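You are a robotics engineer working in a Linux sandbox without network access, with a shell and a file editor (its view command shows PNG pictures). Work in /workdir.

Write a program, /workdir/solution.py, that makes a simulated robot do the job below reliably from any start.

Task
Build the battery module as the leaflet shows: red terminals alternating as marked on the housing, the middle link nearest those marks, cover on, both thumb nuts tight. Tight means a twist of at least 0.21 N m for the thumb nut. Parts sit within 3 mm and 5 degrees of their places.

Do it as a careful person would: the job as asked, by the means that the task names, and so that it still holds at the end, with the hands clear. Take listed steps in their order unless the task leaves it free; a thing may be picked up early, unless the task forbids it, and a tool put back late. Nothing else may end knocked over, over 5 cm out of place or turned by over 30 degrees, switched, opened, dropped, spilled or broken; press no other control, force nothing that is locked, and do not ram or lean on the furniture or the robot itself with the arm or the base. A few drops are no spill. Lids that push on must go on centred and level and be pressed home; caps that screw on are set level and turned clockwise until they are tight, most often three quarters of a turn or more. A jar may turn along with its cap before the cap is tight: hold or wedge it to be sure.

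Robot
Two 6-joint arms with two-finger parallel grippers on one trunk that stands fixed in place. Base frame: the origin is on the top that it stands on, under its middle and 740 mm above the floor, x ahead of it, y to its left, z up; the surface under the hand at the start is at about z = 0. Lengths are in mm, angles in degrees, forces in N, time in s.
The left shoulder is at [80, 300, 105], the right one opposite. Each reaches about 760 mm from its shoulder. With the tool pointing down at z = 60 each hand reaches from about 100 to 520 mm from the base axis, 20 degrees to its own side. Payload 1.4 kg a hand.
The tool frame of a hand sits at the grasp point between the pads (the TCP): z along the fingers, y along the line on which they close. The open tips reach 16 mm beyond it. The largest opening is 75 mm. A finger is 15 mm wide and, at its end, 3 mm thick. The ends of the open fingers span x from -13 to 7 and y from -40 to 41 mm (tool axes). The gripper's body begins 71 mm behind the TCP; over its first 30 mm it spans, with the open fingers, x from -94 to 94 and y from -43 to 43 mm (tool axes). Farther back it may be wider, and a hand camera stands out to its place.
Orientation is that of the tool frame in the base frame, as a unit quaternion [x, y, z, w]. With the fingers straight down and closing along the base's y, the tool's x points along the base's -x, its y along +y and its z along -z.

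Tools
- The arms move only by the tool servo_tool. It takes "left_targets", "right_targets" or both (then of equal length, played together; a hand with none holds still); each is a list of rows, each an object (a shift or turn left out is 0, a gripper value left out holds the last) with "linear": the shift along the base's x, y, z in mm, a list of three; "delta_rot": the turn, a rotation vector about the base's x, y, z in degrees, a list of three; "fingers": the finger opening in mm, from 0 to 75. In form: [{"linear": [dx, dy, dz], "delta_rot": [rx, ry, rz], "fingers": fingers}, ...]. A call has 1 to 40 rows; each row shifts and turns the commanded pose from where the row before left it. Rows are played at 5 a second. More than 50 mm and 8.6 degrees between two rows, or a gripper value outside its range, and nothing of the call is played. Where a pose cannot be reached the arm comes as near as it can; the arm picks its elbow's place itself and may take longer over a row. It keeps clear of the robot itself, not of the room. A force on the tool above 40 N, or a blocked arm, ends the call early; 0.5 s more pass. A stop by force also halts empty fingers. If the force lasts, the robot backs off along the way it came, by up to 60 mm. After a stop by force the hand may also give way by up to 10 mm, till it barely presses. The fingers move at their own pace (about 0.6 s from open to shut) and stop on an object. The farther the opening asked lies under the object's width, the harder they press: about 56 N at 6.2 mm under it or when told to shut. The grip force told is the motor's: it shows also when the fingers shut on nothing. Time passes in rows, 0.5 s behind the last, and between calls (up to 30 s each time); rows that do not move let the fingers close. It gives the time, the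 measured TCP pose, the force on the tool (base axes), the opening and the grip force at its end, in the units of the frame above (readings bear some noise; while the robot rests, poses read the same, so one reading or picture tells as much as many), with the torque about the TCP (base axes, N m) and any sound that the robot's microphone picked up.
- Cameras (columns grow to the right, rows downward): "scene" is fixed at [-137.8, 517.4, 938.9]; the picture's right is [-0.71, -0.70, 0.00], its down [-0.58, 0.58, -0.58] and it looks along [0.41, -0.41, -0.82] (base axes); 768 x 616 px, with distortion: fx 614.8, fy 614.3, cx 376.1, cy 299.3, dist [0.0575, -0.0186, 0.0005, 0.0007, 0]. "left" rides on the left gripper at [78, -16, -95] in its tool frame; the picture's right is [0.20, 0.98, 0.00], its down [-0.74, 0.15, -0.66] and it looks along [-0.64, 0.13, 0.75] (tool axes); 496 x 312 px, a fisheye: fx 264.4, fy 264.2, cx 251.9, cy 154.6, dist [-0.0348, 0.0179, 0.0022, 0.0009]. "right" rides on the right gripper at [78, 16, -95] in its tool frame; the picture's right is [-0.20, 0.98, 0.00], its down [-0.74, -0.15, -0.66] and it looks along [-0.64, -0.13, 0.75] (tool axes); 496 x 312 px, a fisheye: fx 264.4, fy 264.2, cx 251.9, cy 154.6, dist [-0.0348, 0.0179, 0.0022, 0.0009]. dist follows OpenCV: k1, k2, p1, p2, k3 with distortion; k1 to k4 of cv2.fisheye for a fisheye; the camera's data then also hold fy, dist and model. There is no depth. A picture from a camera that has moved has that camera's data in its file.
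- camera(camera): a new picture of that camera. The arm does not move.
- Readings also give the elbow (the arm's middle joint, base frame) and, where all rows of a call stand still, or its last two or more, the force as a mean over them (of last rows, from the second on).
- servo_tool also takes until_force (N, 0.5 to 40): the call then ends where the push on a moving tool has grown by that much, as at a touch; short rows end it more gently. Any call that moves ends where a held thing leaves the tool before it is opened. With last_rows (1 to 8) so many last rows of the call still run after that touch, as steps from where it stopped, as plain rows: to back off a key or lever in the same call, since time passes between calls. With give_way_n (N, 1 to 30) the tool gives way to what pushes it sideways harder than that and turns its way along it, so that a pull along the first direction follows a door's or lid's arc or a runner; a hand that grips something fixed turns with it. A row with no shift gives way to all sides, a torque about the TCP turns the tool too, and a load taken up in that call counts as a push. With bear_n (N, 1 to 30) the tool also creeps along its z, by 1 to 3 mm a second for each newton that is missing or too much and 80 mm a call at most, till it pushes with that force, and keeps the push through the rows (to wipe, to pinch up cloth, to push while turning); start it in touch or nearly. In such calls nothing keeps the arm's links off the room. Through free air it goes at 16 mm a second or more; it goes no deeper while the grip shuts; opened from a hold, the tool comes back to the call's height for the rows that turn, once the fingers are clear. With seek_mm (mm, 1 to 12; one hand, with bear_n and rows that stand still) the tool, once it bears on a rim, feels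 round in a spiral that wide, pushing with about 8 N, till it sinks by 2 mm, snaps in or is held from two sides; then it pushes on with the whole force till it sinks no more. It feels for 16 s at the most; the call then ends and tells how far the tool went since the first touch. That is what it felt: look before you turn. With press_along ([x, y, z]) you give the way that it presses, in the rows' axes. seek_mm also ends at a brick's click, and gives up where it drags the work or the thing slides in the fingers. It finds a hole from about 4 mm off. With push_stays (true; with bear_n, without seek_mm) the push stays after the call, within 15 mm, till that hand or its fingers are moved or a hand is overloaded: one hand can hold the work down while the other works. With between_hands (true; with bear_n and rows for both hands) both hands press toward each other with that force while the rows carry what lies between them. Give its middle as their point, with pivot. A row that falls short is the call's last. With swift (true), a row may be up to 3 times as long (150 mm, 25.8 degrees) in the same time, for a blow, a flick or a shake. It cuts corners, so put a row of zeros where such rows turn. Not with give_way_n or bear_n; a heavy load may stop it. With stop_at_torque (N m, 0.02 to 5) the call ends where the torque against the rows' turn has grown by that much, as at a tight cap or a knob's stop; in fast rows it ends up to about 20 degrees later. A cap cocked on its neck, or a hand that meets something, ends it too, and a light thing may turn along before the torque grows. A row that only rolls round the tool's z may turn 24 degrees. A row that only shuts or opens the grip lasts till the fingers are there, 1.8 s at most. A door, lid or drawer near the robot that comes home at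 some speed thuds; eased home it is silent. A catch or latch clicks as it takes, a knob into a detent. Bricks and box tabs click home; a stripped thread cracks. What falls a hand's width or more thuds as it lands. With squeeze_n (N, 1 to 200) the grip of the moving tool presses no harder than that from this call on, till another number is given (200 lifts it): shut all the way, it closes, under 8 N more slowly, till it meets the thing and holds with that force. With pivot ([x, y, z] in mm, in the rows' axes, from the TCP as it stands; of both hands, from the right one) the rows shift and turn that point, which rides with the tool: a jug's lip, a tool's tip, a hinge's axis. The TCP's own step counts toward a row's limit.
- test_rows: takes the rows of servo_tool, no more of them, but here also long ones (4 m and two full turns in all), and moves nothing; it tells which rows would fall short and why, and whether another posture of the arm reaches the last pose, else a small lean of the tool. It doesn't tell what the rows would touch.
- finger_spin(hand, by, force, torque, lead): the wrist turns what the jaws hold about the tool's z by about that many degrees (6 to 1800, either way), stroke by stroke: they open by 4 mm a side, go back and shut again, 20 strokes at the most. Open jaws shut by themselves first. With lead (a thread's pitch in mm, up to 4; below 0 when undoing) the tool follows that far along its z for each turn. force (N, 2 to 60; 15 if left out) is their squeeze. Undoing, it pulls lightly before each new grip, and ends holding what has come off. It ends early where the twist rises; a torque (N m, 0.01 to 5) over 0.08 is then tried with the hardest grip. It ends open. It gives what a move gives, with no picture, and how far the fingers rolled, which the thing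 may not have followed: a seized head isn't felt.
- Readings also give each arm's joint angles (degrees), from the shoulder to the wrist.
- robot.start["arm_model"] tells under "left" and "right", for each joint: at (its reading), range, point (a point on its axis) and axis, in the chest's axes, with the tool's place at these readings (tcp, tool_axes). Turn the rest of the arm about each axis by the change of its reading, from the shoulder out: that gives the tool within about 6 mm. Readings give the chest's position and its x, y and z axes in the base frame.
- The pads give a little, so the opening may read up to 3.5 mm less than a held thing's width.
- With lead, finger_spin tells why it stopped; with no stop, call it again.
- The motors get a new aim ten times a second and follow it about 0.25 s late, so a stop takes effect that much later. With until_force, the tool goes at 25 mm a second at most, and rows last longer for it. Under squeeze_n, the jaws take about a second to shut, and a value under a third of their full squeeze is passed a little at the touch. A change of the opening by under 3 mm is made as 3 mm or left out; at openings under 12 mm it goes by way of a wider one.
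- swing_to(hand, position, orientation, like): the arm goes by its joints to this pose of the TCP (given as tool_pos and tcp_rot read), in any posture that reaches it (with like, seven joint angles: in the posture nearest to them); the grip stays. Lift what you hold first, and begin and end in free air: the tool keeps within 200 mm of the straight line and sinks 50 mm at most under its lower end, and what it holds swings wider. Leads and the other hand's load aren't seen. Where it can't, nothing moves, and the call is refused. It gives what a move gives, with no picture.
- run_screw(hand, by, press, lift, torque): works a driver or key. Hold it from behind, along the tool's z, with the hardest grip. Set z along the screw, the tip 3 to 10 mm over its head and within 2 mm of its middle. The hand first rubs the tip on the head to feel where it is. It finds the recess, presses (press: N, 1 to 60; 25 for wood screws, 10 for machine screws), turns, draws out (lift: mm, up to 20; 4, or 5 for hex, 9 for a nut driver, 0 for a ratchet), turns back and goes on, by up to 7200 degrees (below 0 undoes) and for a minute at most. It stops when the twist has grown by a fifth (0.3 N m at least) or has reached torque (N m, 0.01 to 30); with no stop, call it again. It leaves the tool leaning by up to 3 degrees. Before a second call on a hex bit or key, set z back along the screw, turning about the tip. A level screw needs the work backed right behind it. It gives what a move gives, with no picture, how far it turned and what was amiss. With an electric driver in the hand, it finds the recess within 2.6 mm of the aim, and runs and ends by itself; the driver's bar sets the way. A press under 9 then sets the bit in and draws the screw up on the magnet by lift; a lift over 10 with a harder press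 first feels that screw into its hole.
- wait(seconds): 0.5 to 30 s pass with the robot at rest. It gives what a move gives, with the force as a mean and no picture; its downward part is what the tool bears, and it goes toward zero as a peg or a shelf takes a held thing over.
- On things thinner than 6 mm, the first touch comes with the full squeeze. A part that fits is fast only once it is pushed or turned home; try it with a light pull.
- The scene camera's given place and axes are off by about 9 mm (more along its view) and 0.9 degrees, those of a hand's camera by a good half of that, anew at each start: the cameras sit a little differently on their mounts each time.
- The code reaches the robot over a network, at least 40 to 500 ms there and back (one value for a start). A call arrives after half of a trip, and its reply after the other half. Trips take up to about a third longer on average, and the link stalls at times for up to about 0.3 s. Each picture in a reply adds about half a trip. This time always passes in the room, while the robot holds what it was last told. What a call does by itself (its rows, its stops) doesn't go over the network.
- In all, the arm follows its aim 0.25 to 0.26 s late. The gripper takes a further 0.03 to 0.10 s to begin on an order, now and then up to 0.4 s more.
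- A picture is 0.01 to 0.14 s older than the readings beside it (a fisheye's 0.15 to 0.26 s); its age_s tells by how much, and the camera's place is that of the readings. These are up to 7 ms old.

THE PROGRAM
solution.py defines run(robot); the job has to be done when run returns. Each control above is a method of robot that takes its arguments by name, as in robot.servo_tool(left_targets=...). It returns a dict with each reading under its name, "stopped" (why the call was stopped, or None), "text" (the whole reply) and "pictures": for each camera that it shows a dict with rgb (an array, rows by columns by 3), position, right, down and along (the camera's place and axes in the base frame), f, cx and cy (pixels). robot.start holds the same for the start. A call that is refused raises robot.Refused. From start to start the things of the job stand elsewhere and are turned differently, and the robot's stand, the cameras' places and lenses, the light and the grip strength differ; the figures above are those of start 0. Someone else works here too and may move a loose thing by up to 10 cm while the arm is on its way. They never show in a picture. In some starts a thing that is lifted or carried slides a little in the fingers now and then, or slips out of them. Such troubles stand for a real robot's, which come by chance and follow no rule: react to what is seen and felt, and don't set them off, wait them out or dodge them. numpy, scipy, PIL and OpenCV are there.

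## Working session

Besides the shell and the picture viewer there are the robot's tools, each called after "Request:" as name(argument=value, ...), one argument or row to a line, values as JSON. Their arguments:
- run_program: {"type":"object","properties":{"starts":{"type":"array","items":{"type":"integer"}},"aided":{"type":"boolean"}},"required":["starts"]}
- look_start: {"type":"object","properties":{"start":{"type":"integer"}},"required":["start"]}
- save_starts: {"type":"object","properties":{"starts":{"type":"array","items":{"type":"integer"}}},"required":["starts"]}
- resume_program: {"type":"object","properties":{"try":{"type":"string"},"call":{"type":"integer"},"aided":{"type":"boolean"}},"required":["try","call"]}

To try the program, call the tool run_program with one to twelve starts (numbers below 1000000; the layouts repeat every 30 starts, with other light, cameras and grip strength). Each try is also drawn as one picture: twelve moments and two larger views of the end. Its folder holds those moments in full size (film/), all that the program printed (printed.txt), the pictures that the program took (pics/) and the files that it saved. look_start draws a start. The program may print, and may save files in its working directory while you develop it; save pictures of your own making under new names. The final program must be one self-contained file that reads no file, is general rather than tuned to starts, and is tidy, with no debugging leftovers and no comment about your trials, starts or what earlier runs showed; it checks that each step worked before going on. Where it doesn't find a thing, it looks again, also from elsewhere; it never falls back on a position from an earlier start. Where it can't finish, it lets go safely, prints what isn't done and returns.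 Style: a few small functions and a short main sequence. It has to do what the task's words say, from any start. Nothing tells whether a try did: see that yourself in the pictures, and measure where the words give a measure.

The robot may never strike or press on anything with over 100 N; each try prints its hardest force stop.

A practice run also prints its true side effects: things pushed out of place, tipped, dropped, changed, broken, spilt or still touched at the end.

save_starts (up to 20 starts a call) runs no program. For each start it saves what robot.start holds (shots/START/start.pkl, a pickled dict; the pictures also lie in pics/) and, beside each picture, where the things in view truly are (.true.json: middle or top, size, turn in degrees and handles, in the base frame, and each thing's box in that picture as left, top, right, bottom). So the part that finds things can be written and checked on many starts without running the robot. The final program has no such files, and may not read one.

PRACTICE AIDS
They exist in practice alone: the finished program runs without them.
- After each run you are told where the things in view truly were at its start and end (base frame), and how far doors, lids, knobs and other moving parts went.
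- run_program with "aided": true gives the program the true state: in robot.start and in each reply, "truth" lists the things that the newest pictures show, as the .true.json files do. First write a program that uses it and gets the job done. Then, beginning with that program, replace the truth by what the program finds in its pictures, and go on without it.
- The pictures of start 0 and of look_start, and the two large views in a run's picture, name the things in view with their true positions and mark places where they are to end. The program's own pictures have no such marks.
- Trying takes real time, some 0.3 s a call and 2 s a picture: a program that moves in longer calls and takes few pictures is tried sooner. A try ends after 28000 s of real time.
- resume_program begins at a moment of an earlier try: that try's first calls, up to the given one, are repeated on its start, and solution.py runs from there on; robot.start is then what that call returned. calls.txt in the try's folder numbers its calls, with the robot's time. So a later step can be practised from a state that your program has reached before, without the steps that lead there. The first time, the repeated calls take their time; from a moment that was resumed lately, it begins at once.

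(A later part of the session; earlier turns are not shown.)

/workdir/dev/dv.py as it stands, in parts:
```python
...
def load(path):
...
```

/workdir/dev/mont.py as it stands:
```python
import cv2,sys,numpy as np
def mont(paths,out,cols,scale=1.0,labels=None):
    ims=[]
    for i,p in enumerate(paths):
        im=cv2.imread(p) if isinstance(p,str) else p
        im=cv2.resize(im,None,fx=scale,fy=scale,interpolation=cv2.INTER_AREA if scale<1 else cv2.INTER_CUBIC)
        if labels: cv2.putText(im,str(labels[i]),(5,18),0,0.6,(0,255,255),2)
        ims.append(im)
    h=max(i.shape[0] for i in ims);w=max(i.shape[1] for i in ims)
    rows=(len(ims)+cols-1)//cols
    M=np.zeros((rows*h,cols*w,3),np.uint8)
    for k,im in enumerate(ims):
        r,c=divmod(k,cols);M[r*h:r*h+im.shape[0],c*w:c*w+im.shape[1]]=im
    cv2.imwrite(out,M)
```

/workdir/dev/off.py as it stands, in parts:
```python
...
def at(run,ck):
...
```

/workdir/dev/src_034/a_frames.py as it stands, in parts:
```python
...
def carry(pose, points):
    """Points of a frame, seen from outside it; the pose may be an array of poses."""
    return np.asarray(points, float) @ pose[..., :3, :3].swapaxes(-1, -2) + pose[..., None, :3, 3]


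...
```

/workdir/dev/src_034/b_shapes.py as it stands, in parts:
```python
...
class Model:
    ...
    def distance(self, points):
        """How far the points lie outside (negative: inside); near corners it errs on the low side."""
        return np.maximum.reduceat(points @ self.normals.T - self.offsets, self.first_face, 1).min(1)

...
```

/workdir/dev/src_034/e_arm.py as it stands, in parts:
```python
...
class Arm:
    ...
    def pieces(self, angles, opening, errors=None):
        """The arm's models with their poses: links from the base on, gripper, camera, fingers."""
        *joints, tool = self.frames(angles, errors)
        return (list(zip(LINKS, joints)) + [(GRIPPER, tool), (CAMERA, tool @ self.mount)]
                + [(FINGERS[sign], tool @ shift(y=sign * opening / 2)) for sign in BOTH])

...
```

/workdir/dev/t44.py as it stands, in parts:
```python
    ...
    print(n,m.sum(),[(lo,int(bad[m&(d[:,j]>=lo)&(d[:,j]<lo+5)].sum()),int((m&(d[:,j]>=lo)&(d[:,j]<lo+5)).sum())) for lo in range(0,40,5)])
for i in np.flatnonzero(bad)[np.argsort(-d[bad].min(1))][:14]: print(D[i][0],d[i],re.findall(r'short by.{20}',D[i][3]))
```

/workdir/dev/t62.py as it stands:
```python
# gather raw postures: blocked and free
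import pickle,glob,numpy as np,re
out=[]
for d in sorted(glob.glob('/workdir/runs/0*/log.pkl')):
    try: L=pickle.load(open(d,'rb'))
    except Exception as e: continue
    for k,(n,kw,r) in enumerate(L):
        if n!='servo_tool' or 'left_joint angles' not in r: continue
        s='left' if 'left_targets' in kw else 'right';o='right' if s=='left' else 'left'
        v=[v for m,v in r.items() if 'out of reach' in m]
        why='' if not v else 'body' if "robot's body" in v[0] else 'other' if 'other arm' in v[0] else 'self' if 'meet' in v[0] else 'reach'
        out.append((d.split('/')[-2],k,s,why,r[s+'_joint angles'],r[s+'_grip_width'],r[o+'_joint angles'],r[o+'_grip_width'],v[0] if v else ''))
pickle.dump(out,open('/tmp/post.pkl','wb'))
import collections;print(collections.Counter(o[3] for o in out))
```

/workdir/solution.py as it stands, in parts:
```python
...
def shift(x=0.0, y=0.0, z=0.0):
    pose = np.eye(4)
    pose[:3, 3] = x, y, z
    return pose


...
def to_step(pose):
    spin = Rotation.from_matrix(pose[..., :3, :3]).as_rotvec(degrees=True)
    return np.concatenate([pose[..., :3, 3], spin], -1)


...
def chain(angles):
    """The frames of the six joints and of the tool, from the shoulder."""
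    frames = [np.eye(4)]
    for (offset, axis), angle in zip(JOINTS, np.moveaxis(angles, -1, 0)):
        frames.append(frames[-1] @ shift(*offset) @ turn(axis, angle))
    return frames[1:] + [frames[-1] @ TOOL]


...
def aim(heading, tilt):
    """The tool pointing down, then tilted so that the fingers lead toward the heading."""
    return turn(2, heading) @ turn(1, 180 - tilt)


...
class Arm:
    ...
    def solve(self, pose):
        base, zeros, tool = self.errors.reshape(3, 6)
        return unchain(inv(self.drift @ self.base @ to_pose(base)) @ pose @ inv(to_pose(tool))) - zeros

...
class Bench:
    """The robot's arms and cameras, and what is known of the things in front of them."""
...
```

```bash
cd /workdir/dev; export OMP_NUM_THREADS=1 OPENBLAS_NUM_THREADS=1; cat off.py spy.py x4.py build.py; grep -l test_rows *.py; sed -i 's/for k,(n,kw,r) in enumerate(L):/for k,e in enumerate(L):\n        if len(e)!=3: continue\n        n,kw,r=e/' t62.py; python3 t62.py
```

```text
# offline: restore a checkpoint and feed the logged replies from there
import os,sys,pickle
import build;exec(build.lib());exec(open('/workdir/dev/spy.py').read())
from mont import mont
os.makedirs('/tmp/rp',exist_ok=True);os.chdir('/tmp/rp')
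def note(*a): print(' '.join(' '.join(map(_f,a)).split()).replace('[ ','[').replace('-0. ','0 ').replace('. ',' '))
def checkpoint(*a): pass
_L={}
def at(run,ck):
    d='/workdir/runs/'+run
    if d not in _L: _L.clear();_L[d]=pickle.load(open(d+'/log.pkl','rb'))
    L=_L[d];k0=int(''.join(c for c in ck if c.isdigit()))
    class Rb:
        start=L[0][2];Refused=KeyError;k=k0
        def __getattr__(s,n):
            if n=='first' or n.startswith('__'): raise AttributeError
            def call(**kw):
                s.k+=1;assert L[s.k][0]==n,(s.k,n,L[s.k][0]);return L[s.k][2]
            return call
    LOG[:]=L[:k0+1]
    b=restore(d+'/'+ck+'.pkl',Rb())
    for a in b.arms:
        if a.load: a.load.pose=a.tool()@a.grip
    return b
import pickle,time,os
LOG=[];T0=time.time()
np.set_printoptions(precision=2,suppress=True,linewidth=200)
def _f(x):
    if isinstance(x,np.ndarray) and x.shape==(4,4): return str(np.round(to_step(x),1))
    if isinstance(x,tuple): return '('+','.join(map(_f,x))+')'
    if isinstance(x,(float,np.floating)): return '%.2f'%x
    return str(x)
def note(*a):
    with open('notes.txt','a') as f: print('[%d c%.0f r%.0f]'%(len(LOG)-1,next((r['clock'] for _,_,r in LOG[::-1] if 'clock' in r),0),time.time()-T0),' '.join(' '.join(map(_f,a)).replace('[ ','[ ').split()).replace('[ ','[').replace('-0. ','0 ').replace('. ',' '),file=f)
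class Spy:
    def __init__(s,robot): s.r=robot;s.start=robot.start;s.Refused=robot.Refused;LOG.append(('start',{},robot.start))
    def __getattr__(s,name):
        if name.startswith('__') or name=='first': raise AttributeError(name)
        def call(**kw):
            r=getattr(s.r,name)(**kw);LOG.append((name,kw,r));return r
        return call
def save(): pickle.dump(LOG,open('log.pkl','wb'))
def checkpoint(bench,name='ck'):
    R=bench.robot;bench.robot=None
    for a in bench.arms: a.robot=None
    def pack(t): return dict(kind=t.kind,pose=t.pose,seat=t.seat)
    d=dict(start=getattr(R,'first',LOG[0][2]),things=[pack(t) for t in bench.things],lost=[pack(t) for t in bench.lost],overview=bench.overview,area=bench.area,
      arms=[{k:getattr(a,k) for k in('errors','sightings','places','bias','command','mount','angles','opening','reading','drift','grip')}|{'hold':a.hold and tuple(a.hold)}|{'gain':a.lens.gain,'load':bench.things.index(a.load) if a.load else None} for a in bench.arms])
    pickle.dump(d,open('%s%d.pkl'%(name,len(LOG)-1),'wb'))
    if name=='ck': note('checkpoint')
    bench.robot=R
    for a in bench.arms: a.robot=R
def restore(path,robot):
    d=pickle.load(open(path,'rb'));start=robot.start
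    robot.start=pickle.load(open(os.path.dirname(path)+'/log.pkl','rb'))[0][2] if 'start' not in d else d['start']
    b=Bench(robot);first=robot.start;robot.start=start;robot.first=first
    def un(x): t=Thing(x['kind'],x['pose']);t.seat=x.get('seat');t.old=x.get('placed');return t
    b.things=[un(x) for x in d['things']];b.lost=[un(x) for x in d['lost']];b.overview=d['overview'];b.area=d['area'];b.housing=b.things[0]
    b.housing.seat=b.housing.pose
    for t in b.things:
        if t.old:
            s=min((b.housing.pose@s for s in SEATS[t.kind]),key=lambda s:apart(s,t.pose)[0])
            t.seat=t.pose=s@turn(2,180*(apart(s,t.pose)[1]>90))
    for a,x in zip(b.arms,d['arms']):
        for k,v in x.items():
            if k not in('gain','load'): setattr(a,k,v)
        if x.get('hold'): a.hold=Hold(*(x['hold'] if len(x['hold'])==9 else x['hold'][:7]+(0,)+x['hold'][7:]))
        a.load=None if x['load'] is None else b.things[x['load']]
    return b
def draw(view,things,scene=None,k=2,gamma=.7):
    im=cv2.resize((np.clip(view.image[...,::-1],0,1)**gamma*255).astype(np.uint8),None,fx=k,fy=k,interpolation=cv2.INTER_CUBIC)
    for th in things:
        o=Outline(view,th,scene or things)
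        if not len(o.pixels): continue
        g,w=o.gaps(2)
        for u,t,gg,ww in zip(o.pixels,o.tangents,g,w):
            p=(u+.5)*k-.5
            cv2.line(im,tuple(((p-t*k*.7)*16).astype(int)),tuple(((p+t*k*.7)*16).astype(int)),(255,255,0) if ww>.5 and abs(gg)<1 else (255,0,255),1,cv2.LINE_AA,4)
    return im[::-1,::-1].copy() if view.fisheye else im
def show(name,views,things,scene):
    cv2.imwrite('v%03d_%s.jpg'%(len(LOG)-1,name),np.vstack([draw(v,things,scene) for v in views]),[1,92])
_run=run
def run(robot):
    try: _run(Spy(robot))
    finally:
        save();print('real',time.time()-T0)
import glob,sys
def lib(): return ''.join(open(f).read() for f in sorted(glob.glob('/workdir/src/*.py')))
if __name__=='__main__':
    s=lib()
    for f in sys.argv[1:]: s+='\n\n'+open(f).read()
    open('/workdir/solution.py','w').write(s)
explib.py
x9.py
Counter({'': 31468, 'body': 58, 'other': 25, 'reach': 15})
```

```bash
cd /workdir; grep -h -A3 "test_rows" runs/*/calls.txt | cut -c1-400 | head -20; cat dev/kin2.py
```

```text
24 29.6 s test_rows
--
1 0.2 s test_rows
2 2.4 s servo_tool
3 2.9 s test_rows
4 5.1 s servo_tool
5 6.8 s servo_tool
6 8.6 s servo_tool
--
53 110.9 s test_rows
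54 114.0 s servo_tool
55 114.4 s camera
56 115.1 s test_rows
57 116.8 s servo_tool
58 117.3 s camera
59 118.0 s test_rows
60 120.4 s servo_tool
61 121.0 s camera
62 121.7 s test_rows
63 123.8 s servo_tool
# kinematic stand-in: the whole logic without pictures
import dv
from t16 import *
G=dv.__dict__
def nop(*a,**k): pass
for n in('note','show','checkpoint'): G[n]=nop
ROWS=[0]
def play(s,path,**o):
    s.angles=np.array(path[-1]);ROWS[0]+=len(path);s.force=np.zeros(3)
    if s.load: s.load.pose=s.tool()@s.grip
def send(s,rows,**o):
    f=rows[0].get('fingers')
    if f is not None: s.opening=f or CUR[0].take.width
Arm.play=play;Arm.send=send;CUR=[None]
G['locate']=nop;G['measure']=lambda *a:1
G['tighten']=lambda *a:True;G['start_thread']=lambda b,a,s:lower(a,s,0)
co=carry_out
def carry(b,m):
    CUR[0]=m;OUT.append(('' if m.goal[2,3]>5 else '>')+m.part.kind[:2]+m.arm.side[0].upper());co(b,m)
G['carry_out']=carry
G['print']=lambda *a:(OUT.append('['+' '.join(map(str,a))[8:]+']'),sum(o[0]=='[' for o in OUT)>3 and (_ for _ in ()).throw(KeyboardInterrupt))
for i in map(int,sys.argv[1:]):
    t=mk(i%30);OUT=[];ROWS[0]=0;t0=time.time();G['RANDOM']=R=np.random.default_rng(i)
    class Rb: start=pickle.load(open(f'../shots/{i%30}/start.pkl','rb'))
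    b=Bench(Rb);b.things=t.things;b.housing=t.housing;b.lost=[]
    for a in b.arms:
        a.angles=a.solve(shift(*a.base[:2,3])@shift(195,0,200)@aim(0,15))
        if i>=30: a.errors=R.normal(size=18)*ARM_DOUBT*.5
    for k,s in SEATS.items():
        while len(b.loose(k))<len(s): b.things.append(Thing(k,next(free_spots(b,k,b.things))))
    try:
        for kind in SEATS: make_way(b,kind);assemble(b,kind)
        [park(b,a) for a in b.arms]
    except (Trouble,KeyboardInterrupt) as e: OUT.append('FAIL '+str(e))
    sys.stdout.write('%d %s rows %d %.0fs\n'%(i,' '.join(OUT),ROWS[0],time.time()-t0));sys.stdout.flush()
```

```bash
cd /workdir/dev; export OMP_NUM_THREADS=1 OPENBLAS_NUM_THREADS=1; cat > t63.py <<'E'
import pickle,glob
n=0
for d in sorted(glob.glob('/workdir/runs/00*/log.pkl'))+sorted(glob.glob('/workdir/runs/01*/log.pkl')):
    try: L=pickle.load(open(d,'rb'))
    except Exception: continue
    for e in L:
        if e[0]=='test_rows':
            r=e[-1]
            if n<3 or 'short' in r['text'] and n<400 and 'meet' in r['text']: print(d,r.keys() if n==0 else '',r['text'][:900]);print()
            n+=1
print(n)
E
python3 t63.py | head -40
cat > t64.py <<'E'
import off,pickle,numpy as np
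from off import *
P=pickle.load(open('/tmp/post.pkl','rb'))
def J(q,sign):
    j=np.delete(q,2)-np.array([0,0,0,0,90,0]);j[[0,4,5]]*=-sign;return j
b=at('034_start54',sorted(f[:-4] for f in os.listdir('/workdir/runs/034_start54') if f.startswith('ck'))[0])
A={a.side:a for a in b.arms}
for a in b.arms: a.drift=np.eye(4)
names=['L0','L1','L2','L3','L4','GR','CAM','F','F']
for run,k,s,why,q,w,qo,wo,t in P:
    if why in('body','other'):
        a=A[s];o=a.other
        pa=a.pieces(J(q,a.sign),w,np.zeros(18));po=o.pieces(J(qo,o.sign),wo,np.zeros(18))
        res=[]
        for i,(m,p) in enumerate(pa):
            if i==0: continue
            pts=carry(p,m.skin)
            for j,(m2,p2) in enumerate(po): res.append((m2.distance(carry(inv(p2),pts)).min(),names[i]+'-o'+names[j]))
            if i>=5:
                for j,(m2,p2) in enumerate(pa[:2]): res.append((m2.distance(carry(inv(p2),pts)).min(),names[i]+'-s'+names[j]))
        res.sort()
        print(run,k,s[0],why,t[t.find('short by')+9:][:7],'w%d'%w,' '.join('%s %.0f'%(n,d) for d,n in res[:5]))
E
python3 t64.py
```

```text
0
019_start32 488 r other 3.0 mm  w50 L1-oF 23 L2-oF 25 L1-oGR 36 L2-oGR 40 L3-oF 52
019_start32 491 r other 8.0 mm  w62 L1-oF 22 L2-oF 26 L1-oGR 36 L2-oGR 40 L3-oF 53
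023_start62 559 r body 3.0 mm  w35 F-sL0 12 GR-sL0 17 F-sL1 19 CAM-sL1 20 CAM-sL0 28
023_start62 567 r body 12.0 mm w35 F-sL0 12 GR-sL0 16 F-sL1 20 GR-sL1 25 CAM-sL1 27
023_start62 576 r body 8.0 mm  w35 F-sL0 12 GR-sL0 16 F-sL1 22 GR-sL1 23 CAM-sL1 26
023_start62 585 r body 10.0 mm w35 F-sL0 12 GR-sL0 16 F-sL1 19 GR-sL1 24 CAM-sL1 26
023_start62 594 r body 5.0 mm  w35 F-sL0 12 GR-sL0 16 F-sL1 22 GR-sL1 22 CAM-sL1 25
023_start62 603 r body 7.0 mm  w35 F-sL0 12 GR-sL0 16 F-sL1 21 GR-sL1 23 CAM-sL1 25
023_start62 612 r body 10.0 mm w35 F-sL0 12 GR-sL0 16 F-sL1 19 GR-sL1 24 CAM-sL1 26
023_start62 621 r body 12.0 mm w35 F-sL0 13 GR-sL0 17 F-sL1 21 GR-sL1 25 CAM-sL1 26
023_start62 630 r body 9.0 mm  w35 F-sL0 12 GR-sL0 16 F-sL1 19 GR-sL1 24 CAM-sL1 27
023_start62 639 r body 11.0 mm w35 F-sL0 13 GR-sL0 17 F-sL1 20 GR-sL1 25 CAM-sL1 27
023_start62 648 r body 12.0 mm w35 F-sL0 12 GR-sL0 16 F-sL1 20 GR-sL1 25 CAM-sL1 26
023_start62 656 r body 3.0 mm  w35 F-sL0 11 GR-sL0 15 F-sL1 19 GR-sL1 25 CAM-sL1 26
023_start80 345 r body 7.0 mm  w74 CAM-sL0 5 CAM-sL1 17 L3-oF 79 L2-oF 82 L4-oF 85
023_start80 352 r body 12.0 mm w74 CAM-sL0 9 CAM-sL1 17 L2-oF 77 L3-oF 77 L4-oF 88
023_start80 355 r body 3.0 mm  w74 CAM-sL0 13 CAM-sL1 20 L2-oF 79 L3-oF 82 L4-oF 90
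023_start80 359 r body 14.0 mm w74 CAM-sL0 5 CAM-sL1 16 L3-oF 86 L2-oF 88 L4-oF 89
023_start80 368 r body 14.0 mm w74 CAM-sL0 8 CAM-sL1 17 L2-oF 77 L3-oF 78 L4-oF 88
023_start80 377 r body 10.0 mm w74 CAM-sL0 6 CAM-sL1 17 L3-oF 78 L2-oF 81 L4-oF 86
023_start80 380 r body 4.0 mm  w74 CAM-sL0 8 CAM-sL1 18 L3-oF 82 L2-oF 84 L4-oF 93
023_start80 384 r body 10.0 mm w74 CAM-sL0 12 CAM-sL1 20 L3-oF 84 L2-oF 84 L4-oF 98
023_start80 391 r body 10.0 mm w74 CAM-sL0 11 CAM-sL1 19 L2-oF 77 L3-oF 79 L4-oF 88
023_start80 394 r body 5.0 mm  w74 CAM-sL0 13 CAM-sL1 19 L2-oF 82 L3-oF 86 L4-oF 94
023_start80 398 r body 6.0 mm  w74 CAM-sL0 4 CAM-sL1 18 L2-oF 87 L3-oF 91 F-sL1 91
023_start80 407 r body 11.0 mm w74 CAM-sL0 3 CAM-sL1 17 L3-oF 79 L4-oF 81 L2-oF 85
027_start110 380 l other 5.0 mm  w26 L4-oCAM 3 L3-oCAM 36 GR-oCAM 37 L2-oCAM 44 F-oF 47
027_start110 382 l other 4.0 mm  w26 L4-oCAM 3 L3-oCAM 35 GR-oCAM 37 L2-oCAM 40 F-oF 47
027_start112 349 l other 4.0 mm  w74 L2-oF 11 L2-oGR 15 L3-oF 22 L2-oF 36 L3-oF 36
027_start112 352 l other 14.0 mm w74 L2-oF 11 L2-oGR 15 L3-oF 21 L2-oF 35 L3-oF 37
027_start99 335 l body 6.0 mm  w36 F-oL0 17 GR-oL0 24 F-oL1 60 F-oL0 72 L4-oL0 78
027_start99 338 l body 20.0 mm w48 F-oL0 12 GR-oL0 23 F-oL1 57 F-oL0 76 L4-oL0 77
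028_start47 540 r other 5.0 mm  w49 F-oL0 14 GR-oL0 26 F-oL1 39 GR-oL1 39 L4-oF 40
028_start47 544 r other 12.0 mm w61 F-oL0 6 GR-oL0 24 F-oL1 24 L4-oF 33 GR-oL1 34
028_start47 548 l body 5.0 mm  w49 F-sL0 22 F-sL1 26 GR-sL0 29 GR-sL1 39 F-sL1 76
028_start47 552 l body 3.0 mm  w61 F-sL0 15 F-sL1 20 GR-sL0 28 GR-sL1 38 F-sL1 79
031_start0 85 l body 4.0 mm  w74 F-sL1 33 F-sL0 37 GR-sL1 48 GR-sL0 54 F-sL1 106
031_start0 89 l body 5.0 mm  w74 F-sL1 36 F-sL0 39 GR-sL1 49 GR-sL0 56 F-sL1 107
031_start0 94 l body 10.0 mm w74 F-sL0 35 GR-sL0 51 F-sL1 55 GR-sL1 56 F-sL1 117
034_start39 341 l body 3.0 mm  w35 F-oL0 15 GR-oL0 22 F-oL1 37 GR-oL1 57 F-oL1 64
034_start39 344 l body 20.0 mm w47 F-oL0 10 GR-oL0 22 F-oL1 33 GR-oL1 50 F-oL1 71
034_start39 370 l body 9.0 mm  w35 F-oL0 15 GR-oL0 24 F-oL1 51 F-oL1 68 F-oL0 68
034_start39 373 l body 19.0 mm w47 F-oL0 12 GR-oL0 24 F-oL1 50 GR-oL1 70 F-oL1 71
034_start39 385 l body 4.0 mm  w35 F-oL0 5 F-oL0 10 GR-oL0 19 F-oL1 24 GR-oL1 34
034_start39 386 r other 9.0 mm  w75 L1-oF 11 L1-oF 19 L1-oGR 19 L1-oL4 41 L1-oL3 57
034_start51 266 l body 3.0 mm  w35 F-oL0 30 GR-oL0 39 L4-oL0 49 L4-oL1 63 F-oL1 74
034_start51 278 l body 6.0 mm  w35 F-oL0 29 GR-oL0 35 L4-oL0 44 F-oL1 63 GR-oL1 76
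034_start54 614 l body 11.0 mm w49 F-oL0 25 GR-oL0 42 F-oL1 52 GR-oL1 61 F-oL0 70
034_start54 621 l body 4.0 mm  w49 F-oL0 2 GR-oL0 17 F-oL1 34 GR-oL1 52 F-oL0 64
034_start54 624 l body 20.0 mm w61 F-oL0 -4 GR-oL0 15 F-oL1 29 GR-oL1 50 F-oL0 65
034_start54 629 l body 22.0 mm w49 F-oL0 0 GR-oL0 15 F-oL1 31 GR-oL1 49 F-oL0 65
034_start54 632 l body 20.0 mm w61 F-oL0 -3 GR-oL0 15 F-oL1 28 GR-oL1 49 L4-oL0 67
034_start54 637 l body 8.0 mm  w49 F-oL0 7 GR-oL0 21 F-oL1 55 L4-oL0 73 GR-oL1 73
034_start54 646 l body 13.0 mm w49 F-oL0 -0 GR-oL0 12 F-oL1 23 GR-oL1 40 F-oL1 60
034_start54 647 r other 14.0 mm w37 L1-oF 1 L1-oGR 11 L1-oL4 12 L1-oL3 30 L1-oL2 31
034_start54 656 r body 5.0 mm  w50 F-sL0 13 CAM-sL1 13 CAM-sL0 21 GR-sL0 24 F-sL1 24
034_start54 661 r body 4.0 mm  w61 F-sL0 13 CAM-sL1 18 CAM-sL0 21 F-sL1 22 GR-sL0 26
034_start54 668 l body 13.0 mm w50 F-oL0 35 GR-oL0 46 F-oL0 71 F-oL1 76 F-oL1 79
034_start54 686 l body 10.0 mm w50 F-oL0 11 GR-oL0 21 F-oL1 49 GR-oL1 66 F-oL1 68
034_start54 690 l other 12.0 mm w62 F-oL1 -12 L4-oL1 3 F-oL0 5 GR-oL1 7 GR-oL0 26
034_start54 691 r other 3.0 mm  w61 L1-oF -4 L1-oL4 8 L1-oGR 9 CAM-oL4 45 L2-oL4 45
034_start54 695 l other 9.0 mm  w74 F-oL1 -12 F-oL0 3 L4-oL1 4 GR-oL1 9 GR-oL0 24
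034_start54 696 r other 35.0 mm w61 L1-oF -5 L1-oL4 10 L1-oGR 13 L2-oL4 42 L1-oL3 42
034_start54 697 r other 3.0 mm  w61 L1-oF -5 L1-oL4 10 L1-oGR 13 L2-oL4 42 L1-oL3 42
034_start54 698 r other 16.0 mm w61 L1-oF -2 L1-oL4 8 L1-oGR 14 L1-oL3 39 L2-oL4 43
034_start54 701 l body 6.0 mm  w50 F-oL0 6 GR-oL0 24 F-oL1 28 GR-oL1 45 F-oL0 59
034_start54 702 r other 25.0 mm w61 L1-oF 0 L1-oGR 2 L1-oL4 8 L1-oL3 45 L2-oL4 51
034_start54 705 l other 19.0 mm w62 F-oL1 -12 GR-oL1 2 F-oL0 5 L4-oL1 7 GR-oL0 24
034_start54 711 l body 7.0 mm  w50 CAM-oL0 17 CAM-oL1 22 F-oL0 41 F-oL0 42 GR-oL0 66
034_start54 714 l body 22.0 mm w62 CAM-oL0 11 CAM-oL1 23 F-oL0 45 F-oL0 46 GR-oL0 68
034_start54 715 l body 30.0 mm w62 CAM-oL0 16 CAM-oL1 23 F-oL0 43 F-oL0 44 GR-oL0 66
034_start54 721 r body 7.0 mm  w50 F-sL0 14 CAM-sL1 19 F-sL1 22 GR-sL0 23 CAM-sL0 28
034_start54 728 r body 3.0 mm  w61 F-sL0 16 F-sL1 24 CAM-sL1 29 GR-sL0 34 F-sL1 49
034_start54 732 l body 6.0 mm  w50 F-oL0 33 GR-oL0 45 F-oL0 66 F-oL1 69 F-oL1 73
034_start54 736 l body 6.0 mm  w62 F-oL1 16 F-oL0 24 GR-oL1 37 GR-oL0 37 L4-oL1 57
034_start54 740 l body 4.0 mm  w74 F-oL1 0 F-oL0 14 GR-oL1 24 GR-oL0 32 L4-oL1 43
034_start58 483 r other 6.0 mm  w50 F-oL0 7 F-oL1 9 GR-oL1 20 GR-oL0 22 F-oL1 62
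034_start58 486 r other 5.0 mm  w62 F-oL0 1 F-oL1 5 GR-oL1 20 GR-oL0 21 L4-oL1 64
034_start58 493 r other 10.0 mm w50 F-oL0 3 L2-oF 15 GR-oL0 18 F-oL1 22 L4-oF 24
034_start58 494 l other 23.0 mm w37 L1-oF -1 L1-oGR 14 CAM-oL4 26 L1-oL4 42 F-oL4 51
034_start58 497 r other 7.0 mm  w62 F-oL1 -4 F-oL0 -3 GR-oL1 11 GR-oL0 19 L4-oCAM 22
034_start62 278 l other 8.0 mm  w39 F-oL0 22 GR-oL0 27 F-oL1 31 GR-oL1 35 L4-oL0 54
034_start62 282 l other 8.0 mm  w51 F-oL0 14 GR-oL1 14 F-oL1 16 GR-oL0 24 L4-oCAM 31
```

```bash
cd /workdir/dev; cat > x13.py <<'E'
def rows_for(arm,path,w):
    rows=[];cmd=arm.command
    for goal in arm.base@chain(np.array(path))[-1]:
        step=np.r_[goal[:3,3]-cmd[:3,3],to_step(goal@inv(cmd))[3:]]
        rows.append({'linear':list(step[:3]),'delta_rot':list(step[3:]),'fingers':w});cmd=goal
    return rows
def run(robot):
    b=Bench(robot);a=b.arms[0]
    print(robot.start['arm_model'])
    print({k:v for k,v in robot.start.items() if k not in('pictures','arm_model')})
    for w in (75,10):
      for goal in shift(90,-290,40)@aim(-85,15), shift(100,300,60)@aim(0,-10), shift(30,0,60)@aim(-90,20):
        q=a.solve(goal);print(q)
        via=a.solve(shift(0,0,60)@goal@shift(z=-60)) 
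        if np.isnan(via).any(): via=q
        path=np.vstack([np.linspace(a.angles,via,21)[1:],np.linspace(via,q,21)[1:]])
        t=time.time();r=robot.test_rows(left_targets=rows_for(a,path,w));print(time.time()-t,r)
E
cp ../solution.py /tmp/sol_keep.py; python3 build.py spy.py x13.py
```

```text
(no output)
```

Request:
run_program(
  starts=[0],
  aided=true,
)

```text
start 0: the program crashed; ended at 0 s after 0 calls; force stops 0; side effects: none; picture: runs/035_start0/film.png
truly, at the start (base frame, mm): small cell middle [134.0, 155.0, 54.0], turned 142.0 degrees; small cell middle [282.0, 525.0, 54.0], turned 6.0 degrees; small cell middle [491.0, 20.0, 54.0], turned -24.0 degrees; small cell middle [347.0, 517.0, 54.0], turned 37.0 degrees; cell separator middle [473.0, -123.0, 55.0], turned -100.0 degrees; cell link middle [175.0, -104.0, 9.0], turned -78.0 degrees; cell separator middle [466.0, -165.0, 55.0], turned -100.0 degrees; cell link middle [218.0, -160.0, 9.0], turned 179.0 degrees; cell separator middle [458.0, -206.0, 55.0], turned -100.0 degrees; cell link middle [266.0, -312.0, 9.0], turned 105.0 degrees; module cover middle [237.0, 210.0, 13.0], turned -79.0 degrees; thumb nut middle [405.0, 307.0, 8.0], turned 102.0 degrees; thumb nut middle [109.0, -101.0, 8.0], turned 172.0 degrees; slotted holder middle [466.0, -165.0, 17.0], turned -100.0 degrees; module housing middle [373.0, 100.0, 77.0], turned -90.0 degrees; leaflet middle [640.0, 11.0, 133.0], turned -90.0 degrees
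truly, at the end (base frame, mm): small cell middle [134.0, 155.0, 54.0], turned 142.0 degrees; small cell middle [282.0, 525.0, 54.0], turned 6.0 degrees; small cell middle [491.0, 20.0, 54.0], turned -24.0 degrees; small cell middle [347.0, 517.0, 54.0], turned 37.0 degrees; cell separator middle [473.0, -123.0, 55.0], turned -100.0 degrees; cell link middle [175.0, -104.0, 9.0], turned -78.0 degrees; cell separator middle [466.0, -165.0, 55.0], turned -100.0 degrees; cell link middle [218.0, -160.0, 9.0], turned 179.0 degrees; cell separator middle [458.0, -206.0, 55.0], turned -100.0 degrees; cell link middle [266.0, -312.0, 9.0], turned 105.0 degrees; module cover middle [237.0, 210.0, 13.0], turned -79.0 degrees; thumb nut middle [405.0, 307.0, 8.0], turned 102.0 degrees; thumb nut middle [109.0, -101.0, 8.0], turned 172.0 degrees; slotted holder middle [466.0, -165.0, 17.0], turned -100.0 degrees; module housing middle [373.0, 100.0, 77.0], turned -90.0 degrees; leaflet middle [640.0, 11.0, 133.0], turned -90.0 degrees
 cover', 'centre': [237.0, 210.0, 13.0], 'size': [232.0, 58.0, 25.0], 'yaw': -79.0, 'tilt': 0, 'foot_top_z': [0.0, 25.0]}, {'name': 'thumb nut', 'centre': [405.0, 307.0, 8.0], 'size': [28.0, 28.0, 16.0], 'yaw': 102.0, 'tilt': 0, 'foot_top_z': [0.0, 16.0]}, {'name': 'thumb nut', 'centre': [109.0, -101.0, 8.0], 'size': [28.0, 28.0, 16.0], 'yaw': 172.0, 'tilt': 0, 'foot_top_z': [0.0, 16.0]}, {'name': 'slotted holder', 'centre': [466.0, -165.0, 17.0], 'size': [124.0, 74.0, 34.0], 'yaw': -100.0, 'tilt': 0, 'foot_top_z': [0.0, 34.0]}, {'name': 'module housing', 'centre': [373.0, 100.0, 77.0], 'size': [240.0, 100.0, 142.0], 'yaw': -90.0, 'tilt': 0, 'foot_top_z': [6.0, 148.0]}, {'name': 'leaflet', 'centre': [640.0, 11.0, 133.0], 'size': [420.0, 193.0, 265.0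], 'yaw': -90.0, 'tilt': 0, 'foot_top_z': [0.0, 265.0]}]}
[-87.09    nan    nan    nan  -0.54  -2.02]
  r = _umath_linalg.det(a, signature=signature)
Traceback (most recent call last):
  File "solution.py", line 1890, in run
    t=time.time();r=robot.test_rows(left_targets=rows_for(a,path,w));print(time.time()-t,r)
                                                 ~~~~~~~~^^^^^^^^^^
  File "solution.py", line 1877, in rows_for
    step=np.r_[goal[:3,3]-cmd[:3,3],to_step(goal@inv(cmd))[3:]]
                                    ~~~~~~~^^^^^^^^^^^^^^^
  File "solution.py", line 61, in to_step
    spin = Rotation.from_matrix(pose[..., :3, :3]).as_rotvec(degrees=True)
           ~~~~~~~~~~~~~~~~~~~~^^^^^^^^^^^^^^^^^^^
  File "scipy/spatial/transform/_rotation.pyx", line 1159, in scipy.spatial.transform._rotation.Rotation.from_matrix
numpy.linalg.LinAlgError: SVD did not converge
```

```bash
cd /workdir/dev; cat > x13.py <<'E'
def rows_for(arm,path,w):
    rows=[];cmd=arm.command
    for goal in arm.base@chain(np.array(path))[-1]:
        step=np.r_[goal[:3,3]-cmd[:3,3],to_step(goal@inv(cmd))[3:]]
        rows.append({'linear':list(step[:3]),'delta_rot':list(step[3:]),'fingers':w});cmd=goal
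    return rows
def run(robot):
    b=Bench(robot);a=b.arms[0]
    for w in (75,10):
      for goal in shift(130,-230,40)@aim(-85,25), shift(140,300,60)@aim(0,-10), shift(40,40,60)@aim(-90,20):
        q=a.solve(goal)
        if np.isnan(q).any(): print('nan');continue
        via=a.solve(shift(60,0,60)@goal) 
        if np.isnan(via).any(): via=q
        path=np.vstack([np.linspace(a.angles,via,11)[1:],np.linspace(via,q,21)[1:],np.linspace(q,via,11)[1:]])
        t=time.time();r=robot.test_rows(left_targets=rows_for(a,path,w));print('%.2f'%(time.time()-t),r)
E
python3 build.py spy.py x13.py
```

```text
(no output)
```

Request:
run_program(
  starts=[0],
  aided=true,
)

```text
start 0: the program ran to its end; ended at 1 s after 6 calls; force stops 0; side effects: none; picture: runs/036_start0/film.png
truly, at the start (base frame, mm): small cell middle [134.0, 155.0, 54.0], turned 142.0 degrees; small cell middle [282.0, 525.0, 54.0], turned 6.0 degrees; small cell middle [491.0, 20.0, 54.0], turned -24.0 degrees; small cell middle [347.0, 517.0, 54.0], turned 37.0 degrees; cell separator middle [473.0, -123.0, 55.0], turned -100.0 degrees; cell link middle [175.0, -104.0, 9.0], turned -78.0 degrees; cell separator middle [466.0, -165.0, 55.0], turned -100.0 degrees; cell link middle [218.0, -160.0, 9.0], turned 179.0 degrees; cell separator middle [458.0, -206.0, 55.0], turned -100.0 degrees; cell link middle [266.0, -312.0, 9.0], turned 105.0 degrees; module cover middle [237.0, 210.0, 13.0], turned -79.0 degrees; thumb nut middle [405.0, 307.0, 8.0], turned 102.0 degrees; thumb nut middle [109.0, -101.0, 8.0], turned 172.0 degrees; slotted holder middle [466.0, -165.0, 17.0], turned -100.0 degrees; module housing middle [373.0, 100.0, 77.0], turned -90.0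 degrees; leaflet middle [640.0, 11.0, 133.0], turned -90.0 degrees
truly, at the end (base frame, mm): small cell middle [134.0, 155.0, 54.0], turned 142.0 degrees; small cell middle [282.0, 525.0, 54.0], turned 6.0 degrees; small cell middle [491.0, 20.0, 54.0], turned -24.0 degrees; small cell middle [347.0, 517.0, 54.0], turned 37.0 degrees; cell separator middle [473.0, -123.0, 55.0], turned -100.0 degrees; cell link middle [175.0, -104.0, 9.0], turned -78.0 degrees; cell separator middle [466.0, -165.0, 55.0], turned -100.0 degrees; cell link middle [218.0, -160.0, 9.0], turned 179.0 degrees; cell separator middle [458.0, -206.0, 55.0], turned -100.0 degrees; cell link middle [266.0, -312.0, 9.0], turned 105.0 degrees; module cover middle [237.0, 210.0, 13.0], turned -79.0 degrees; thumb nut middle [405.0, 307.0, 8.0], turned 102.0 degrees; thumb nut middle [109.0, -101.0, 8.0], turned 172.0 degrees; slotted holder middle [466.0, -165.0, 17.0], turned -100.0 degrees; module housing middle [373.0, 100.0, 77.0], turned -90.0 degrees; leaflet middle [640.0, 11.0, 133.0], turned -90.0 degrees
ture of the arm reaches the last pose)", 'left hand would fall short': "row 21, 22, 23, 24, 25, 26, 27, 28, 29, 30, 31, 32, 33, 34 (row 21: the arm would meet the robot's body; short by 3.0 mm and 0.0 degrees; another posture of the arm reaches the last pose)", 'truth': [{'name': 'small cell', 'centre': [134.0, 155.0, 54.0], 'size': [26.0, 56.0, 108.0], 'yaw': 142.0, 'tilt': 0, 'foot_top_z': [0.0, 108.0]}, {'name': 'small cell', 'centre': [282.0, 525.0, 54.0], 'size': [26.0, 56.0, 108.0], 'yaw': 6.0, 'tilt': 0, 'foot_top_z': [0.0, 108.0]}, {'name': 'small cell', 'centre': [491.0, 20.0, 54.0], 'size': [26.0, 56.0, 108.0], 'yaw': -24.0, 'tilt': 0, 'foot_top_z': [0.0, 108.0]}, {'name':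 'small cell', 'centre': [347.0, 517.0, 54.0], 'size': [26.0, 56.0, 108.0], 'yaw': 37.0, 'tilt': 0, 'foot_top_z': [0.0, 108.0]}, {'name': 'cell separator', 'centre': [473.0, -123.0, 55.0], 'size': [4.0, 56.0, 94.0], 'yaw': -100.0, 'tilt': 0, 'foot_top_z': [8.0, 102.0]}, {'name': 'cell link', 'centre': [175.0, -104.0, 9.0], 'size': [56.0, 17.0, 17.0], 'yaw': -78.0, 'tilt': 0, 'foot_top_z': [0.0, 17.0]}, {'name': 'cell separator', 'centre': [466.0, -165.0, 55.0], 'size': [4.0, 56.0, 94.0], 'yaw': -100.0, 'tilt': 0, 'foot_top_z': [8.0, 102.0]}, {'name': 'cell link', 'centre': [218.0, -160.0, 9.0], 'size': [56.0, 17.0, 17.0], 'yaw': 179.0, 'tilt': 0, 'foot_top_z': [0.0, 17.0]}, {'name': 'cell separator', 'centre': [458.0, -206.0, 55.0], 'size': [4.0, 56.0, 94.0], 'yaw': -100.0, 'tilt': 0, 'foot_top_z': [8.0, 102.0]}, {'name': 'cell link', 'centre': [266.0, -312.0, 9.0], 'size': [56.0, 17.0, 17.0], 'yaw': 105.0, 'tilt': 0, 'foot_top_z': [0.0, 17.0]}, {'name': 'module cover', 'centre': [237.0, 210.0, 13.0], 'size': [232.0, 58.0, 25.0], 'yaw': -79.0, 'tilt': 0, 'foot_top_z': [0.0, 25.0]}, {'name': 'thumb nut', 'centre': [405.0, 307.0, 8.0], 'size': [28.0, 28.0, 16.0], 'yaw': 102.0, 'tilt': 0, 'foot_top_z': [0.0, 16.0]}, {'name': 'thumb nut', 'centre': [109.0, -101.0, 8.0], 'size': [28.0, 28.0, 16.0], 'yaw': 172.0, 'tilt': 0, 'foot_top_z': [0.0, 16.0]}, {'name': 'slotted holder', 'centre': [466.0, -165.0, 17.0], 'size': [124.0, 74.0, 34.0], 'yaw': -100.0, 'tilt': 0, 'foot_top_z': [0.0, 34.0]}, {'name': 'module housing', 'centre': [373.0, 100.0, 77.0], 'size': [240.0, 100.0, 142.0], 'yaw': -90.0, 'tilt': 0, 'foot_top_z': [6.0, 148.0]}, {'name': 'leaflet', 'centre': [640.0, 11.0, 133.0], 'size': [420.0, 193.0, 265.0], 'yaw': -90.0, 'tilt': 0, 'foot_top_z': [0.0, 265.0]}], 'pictures':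 {}}
```

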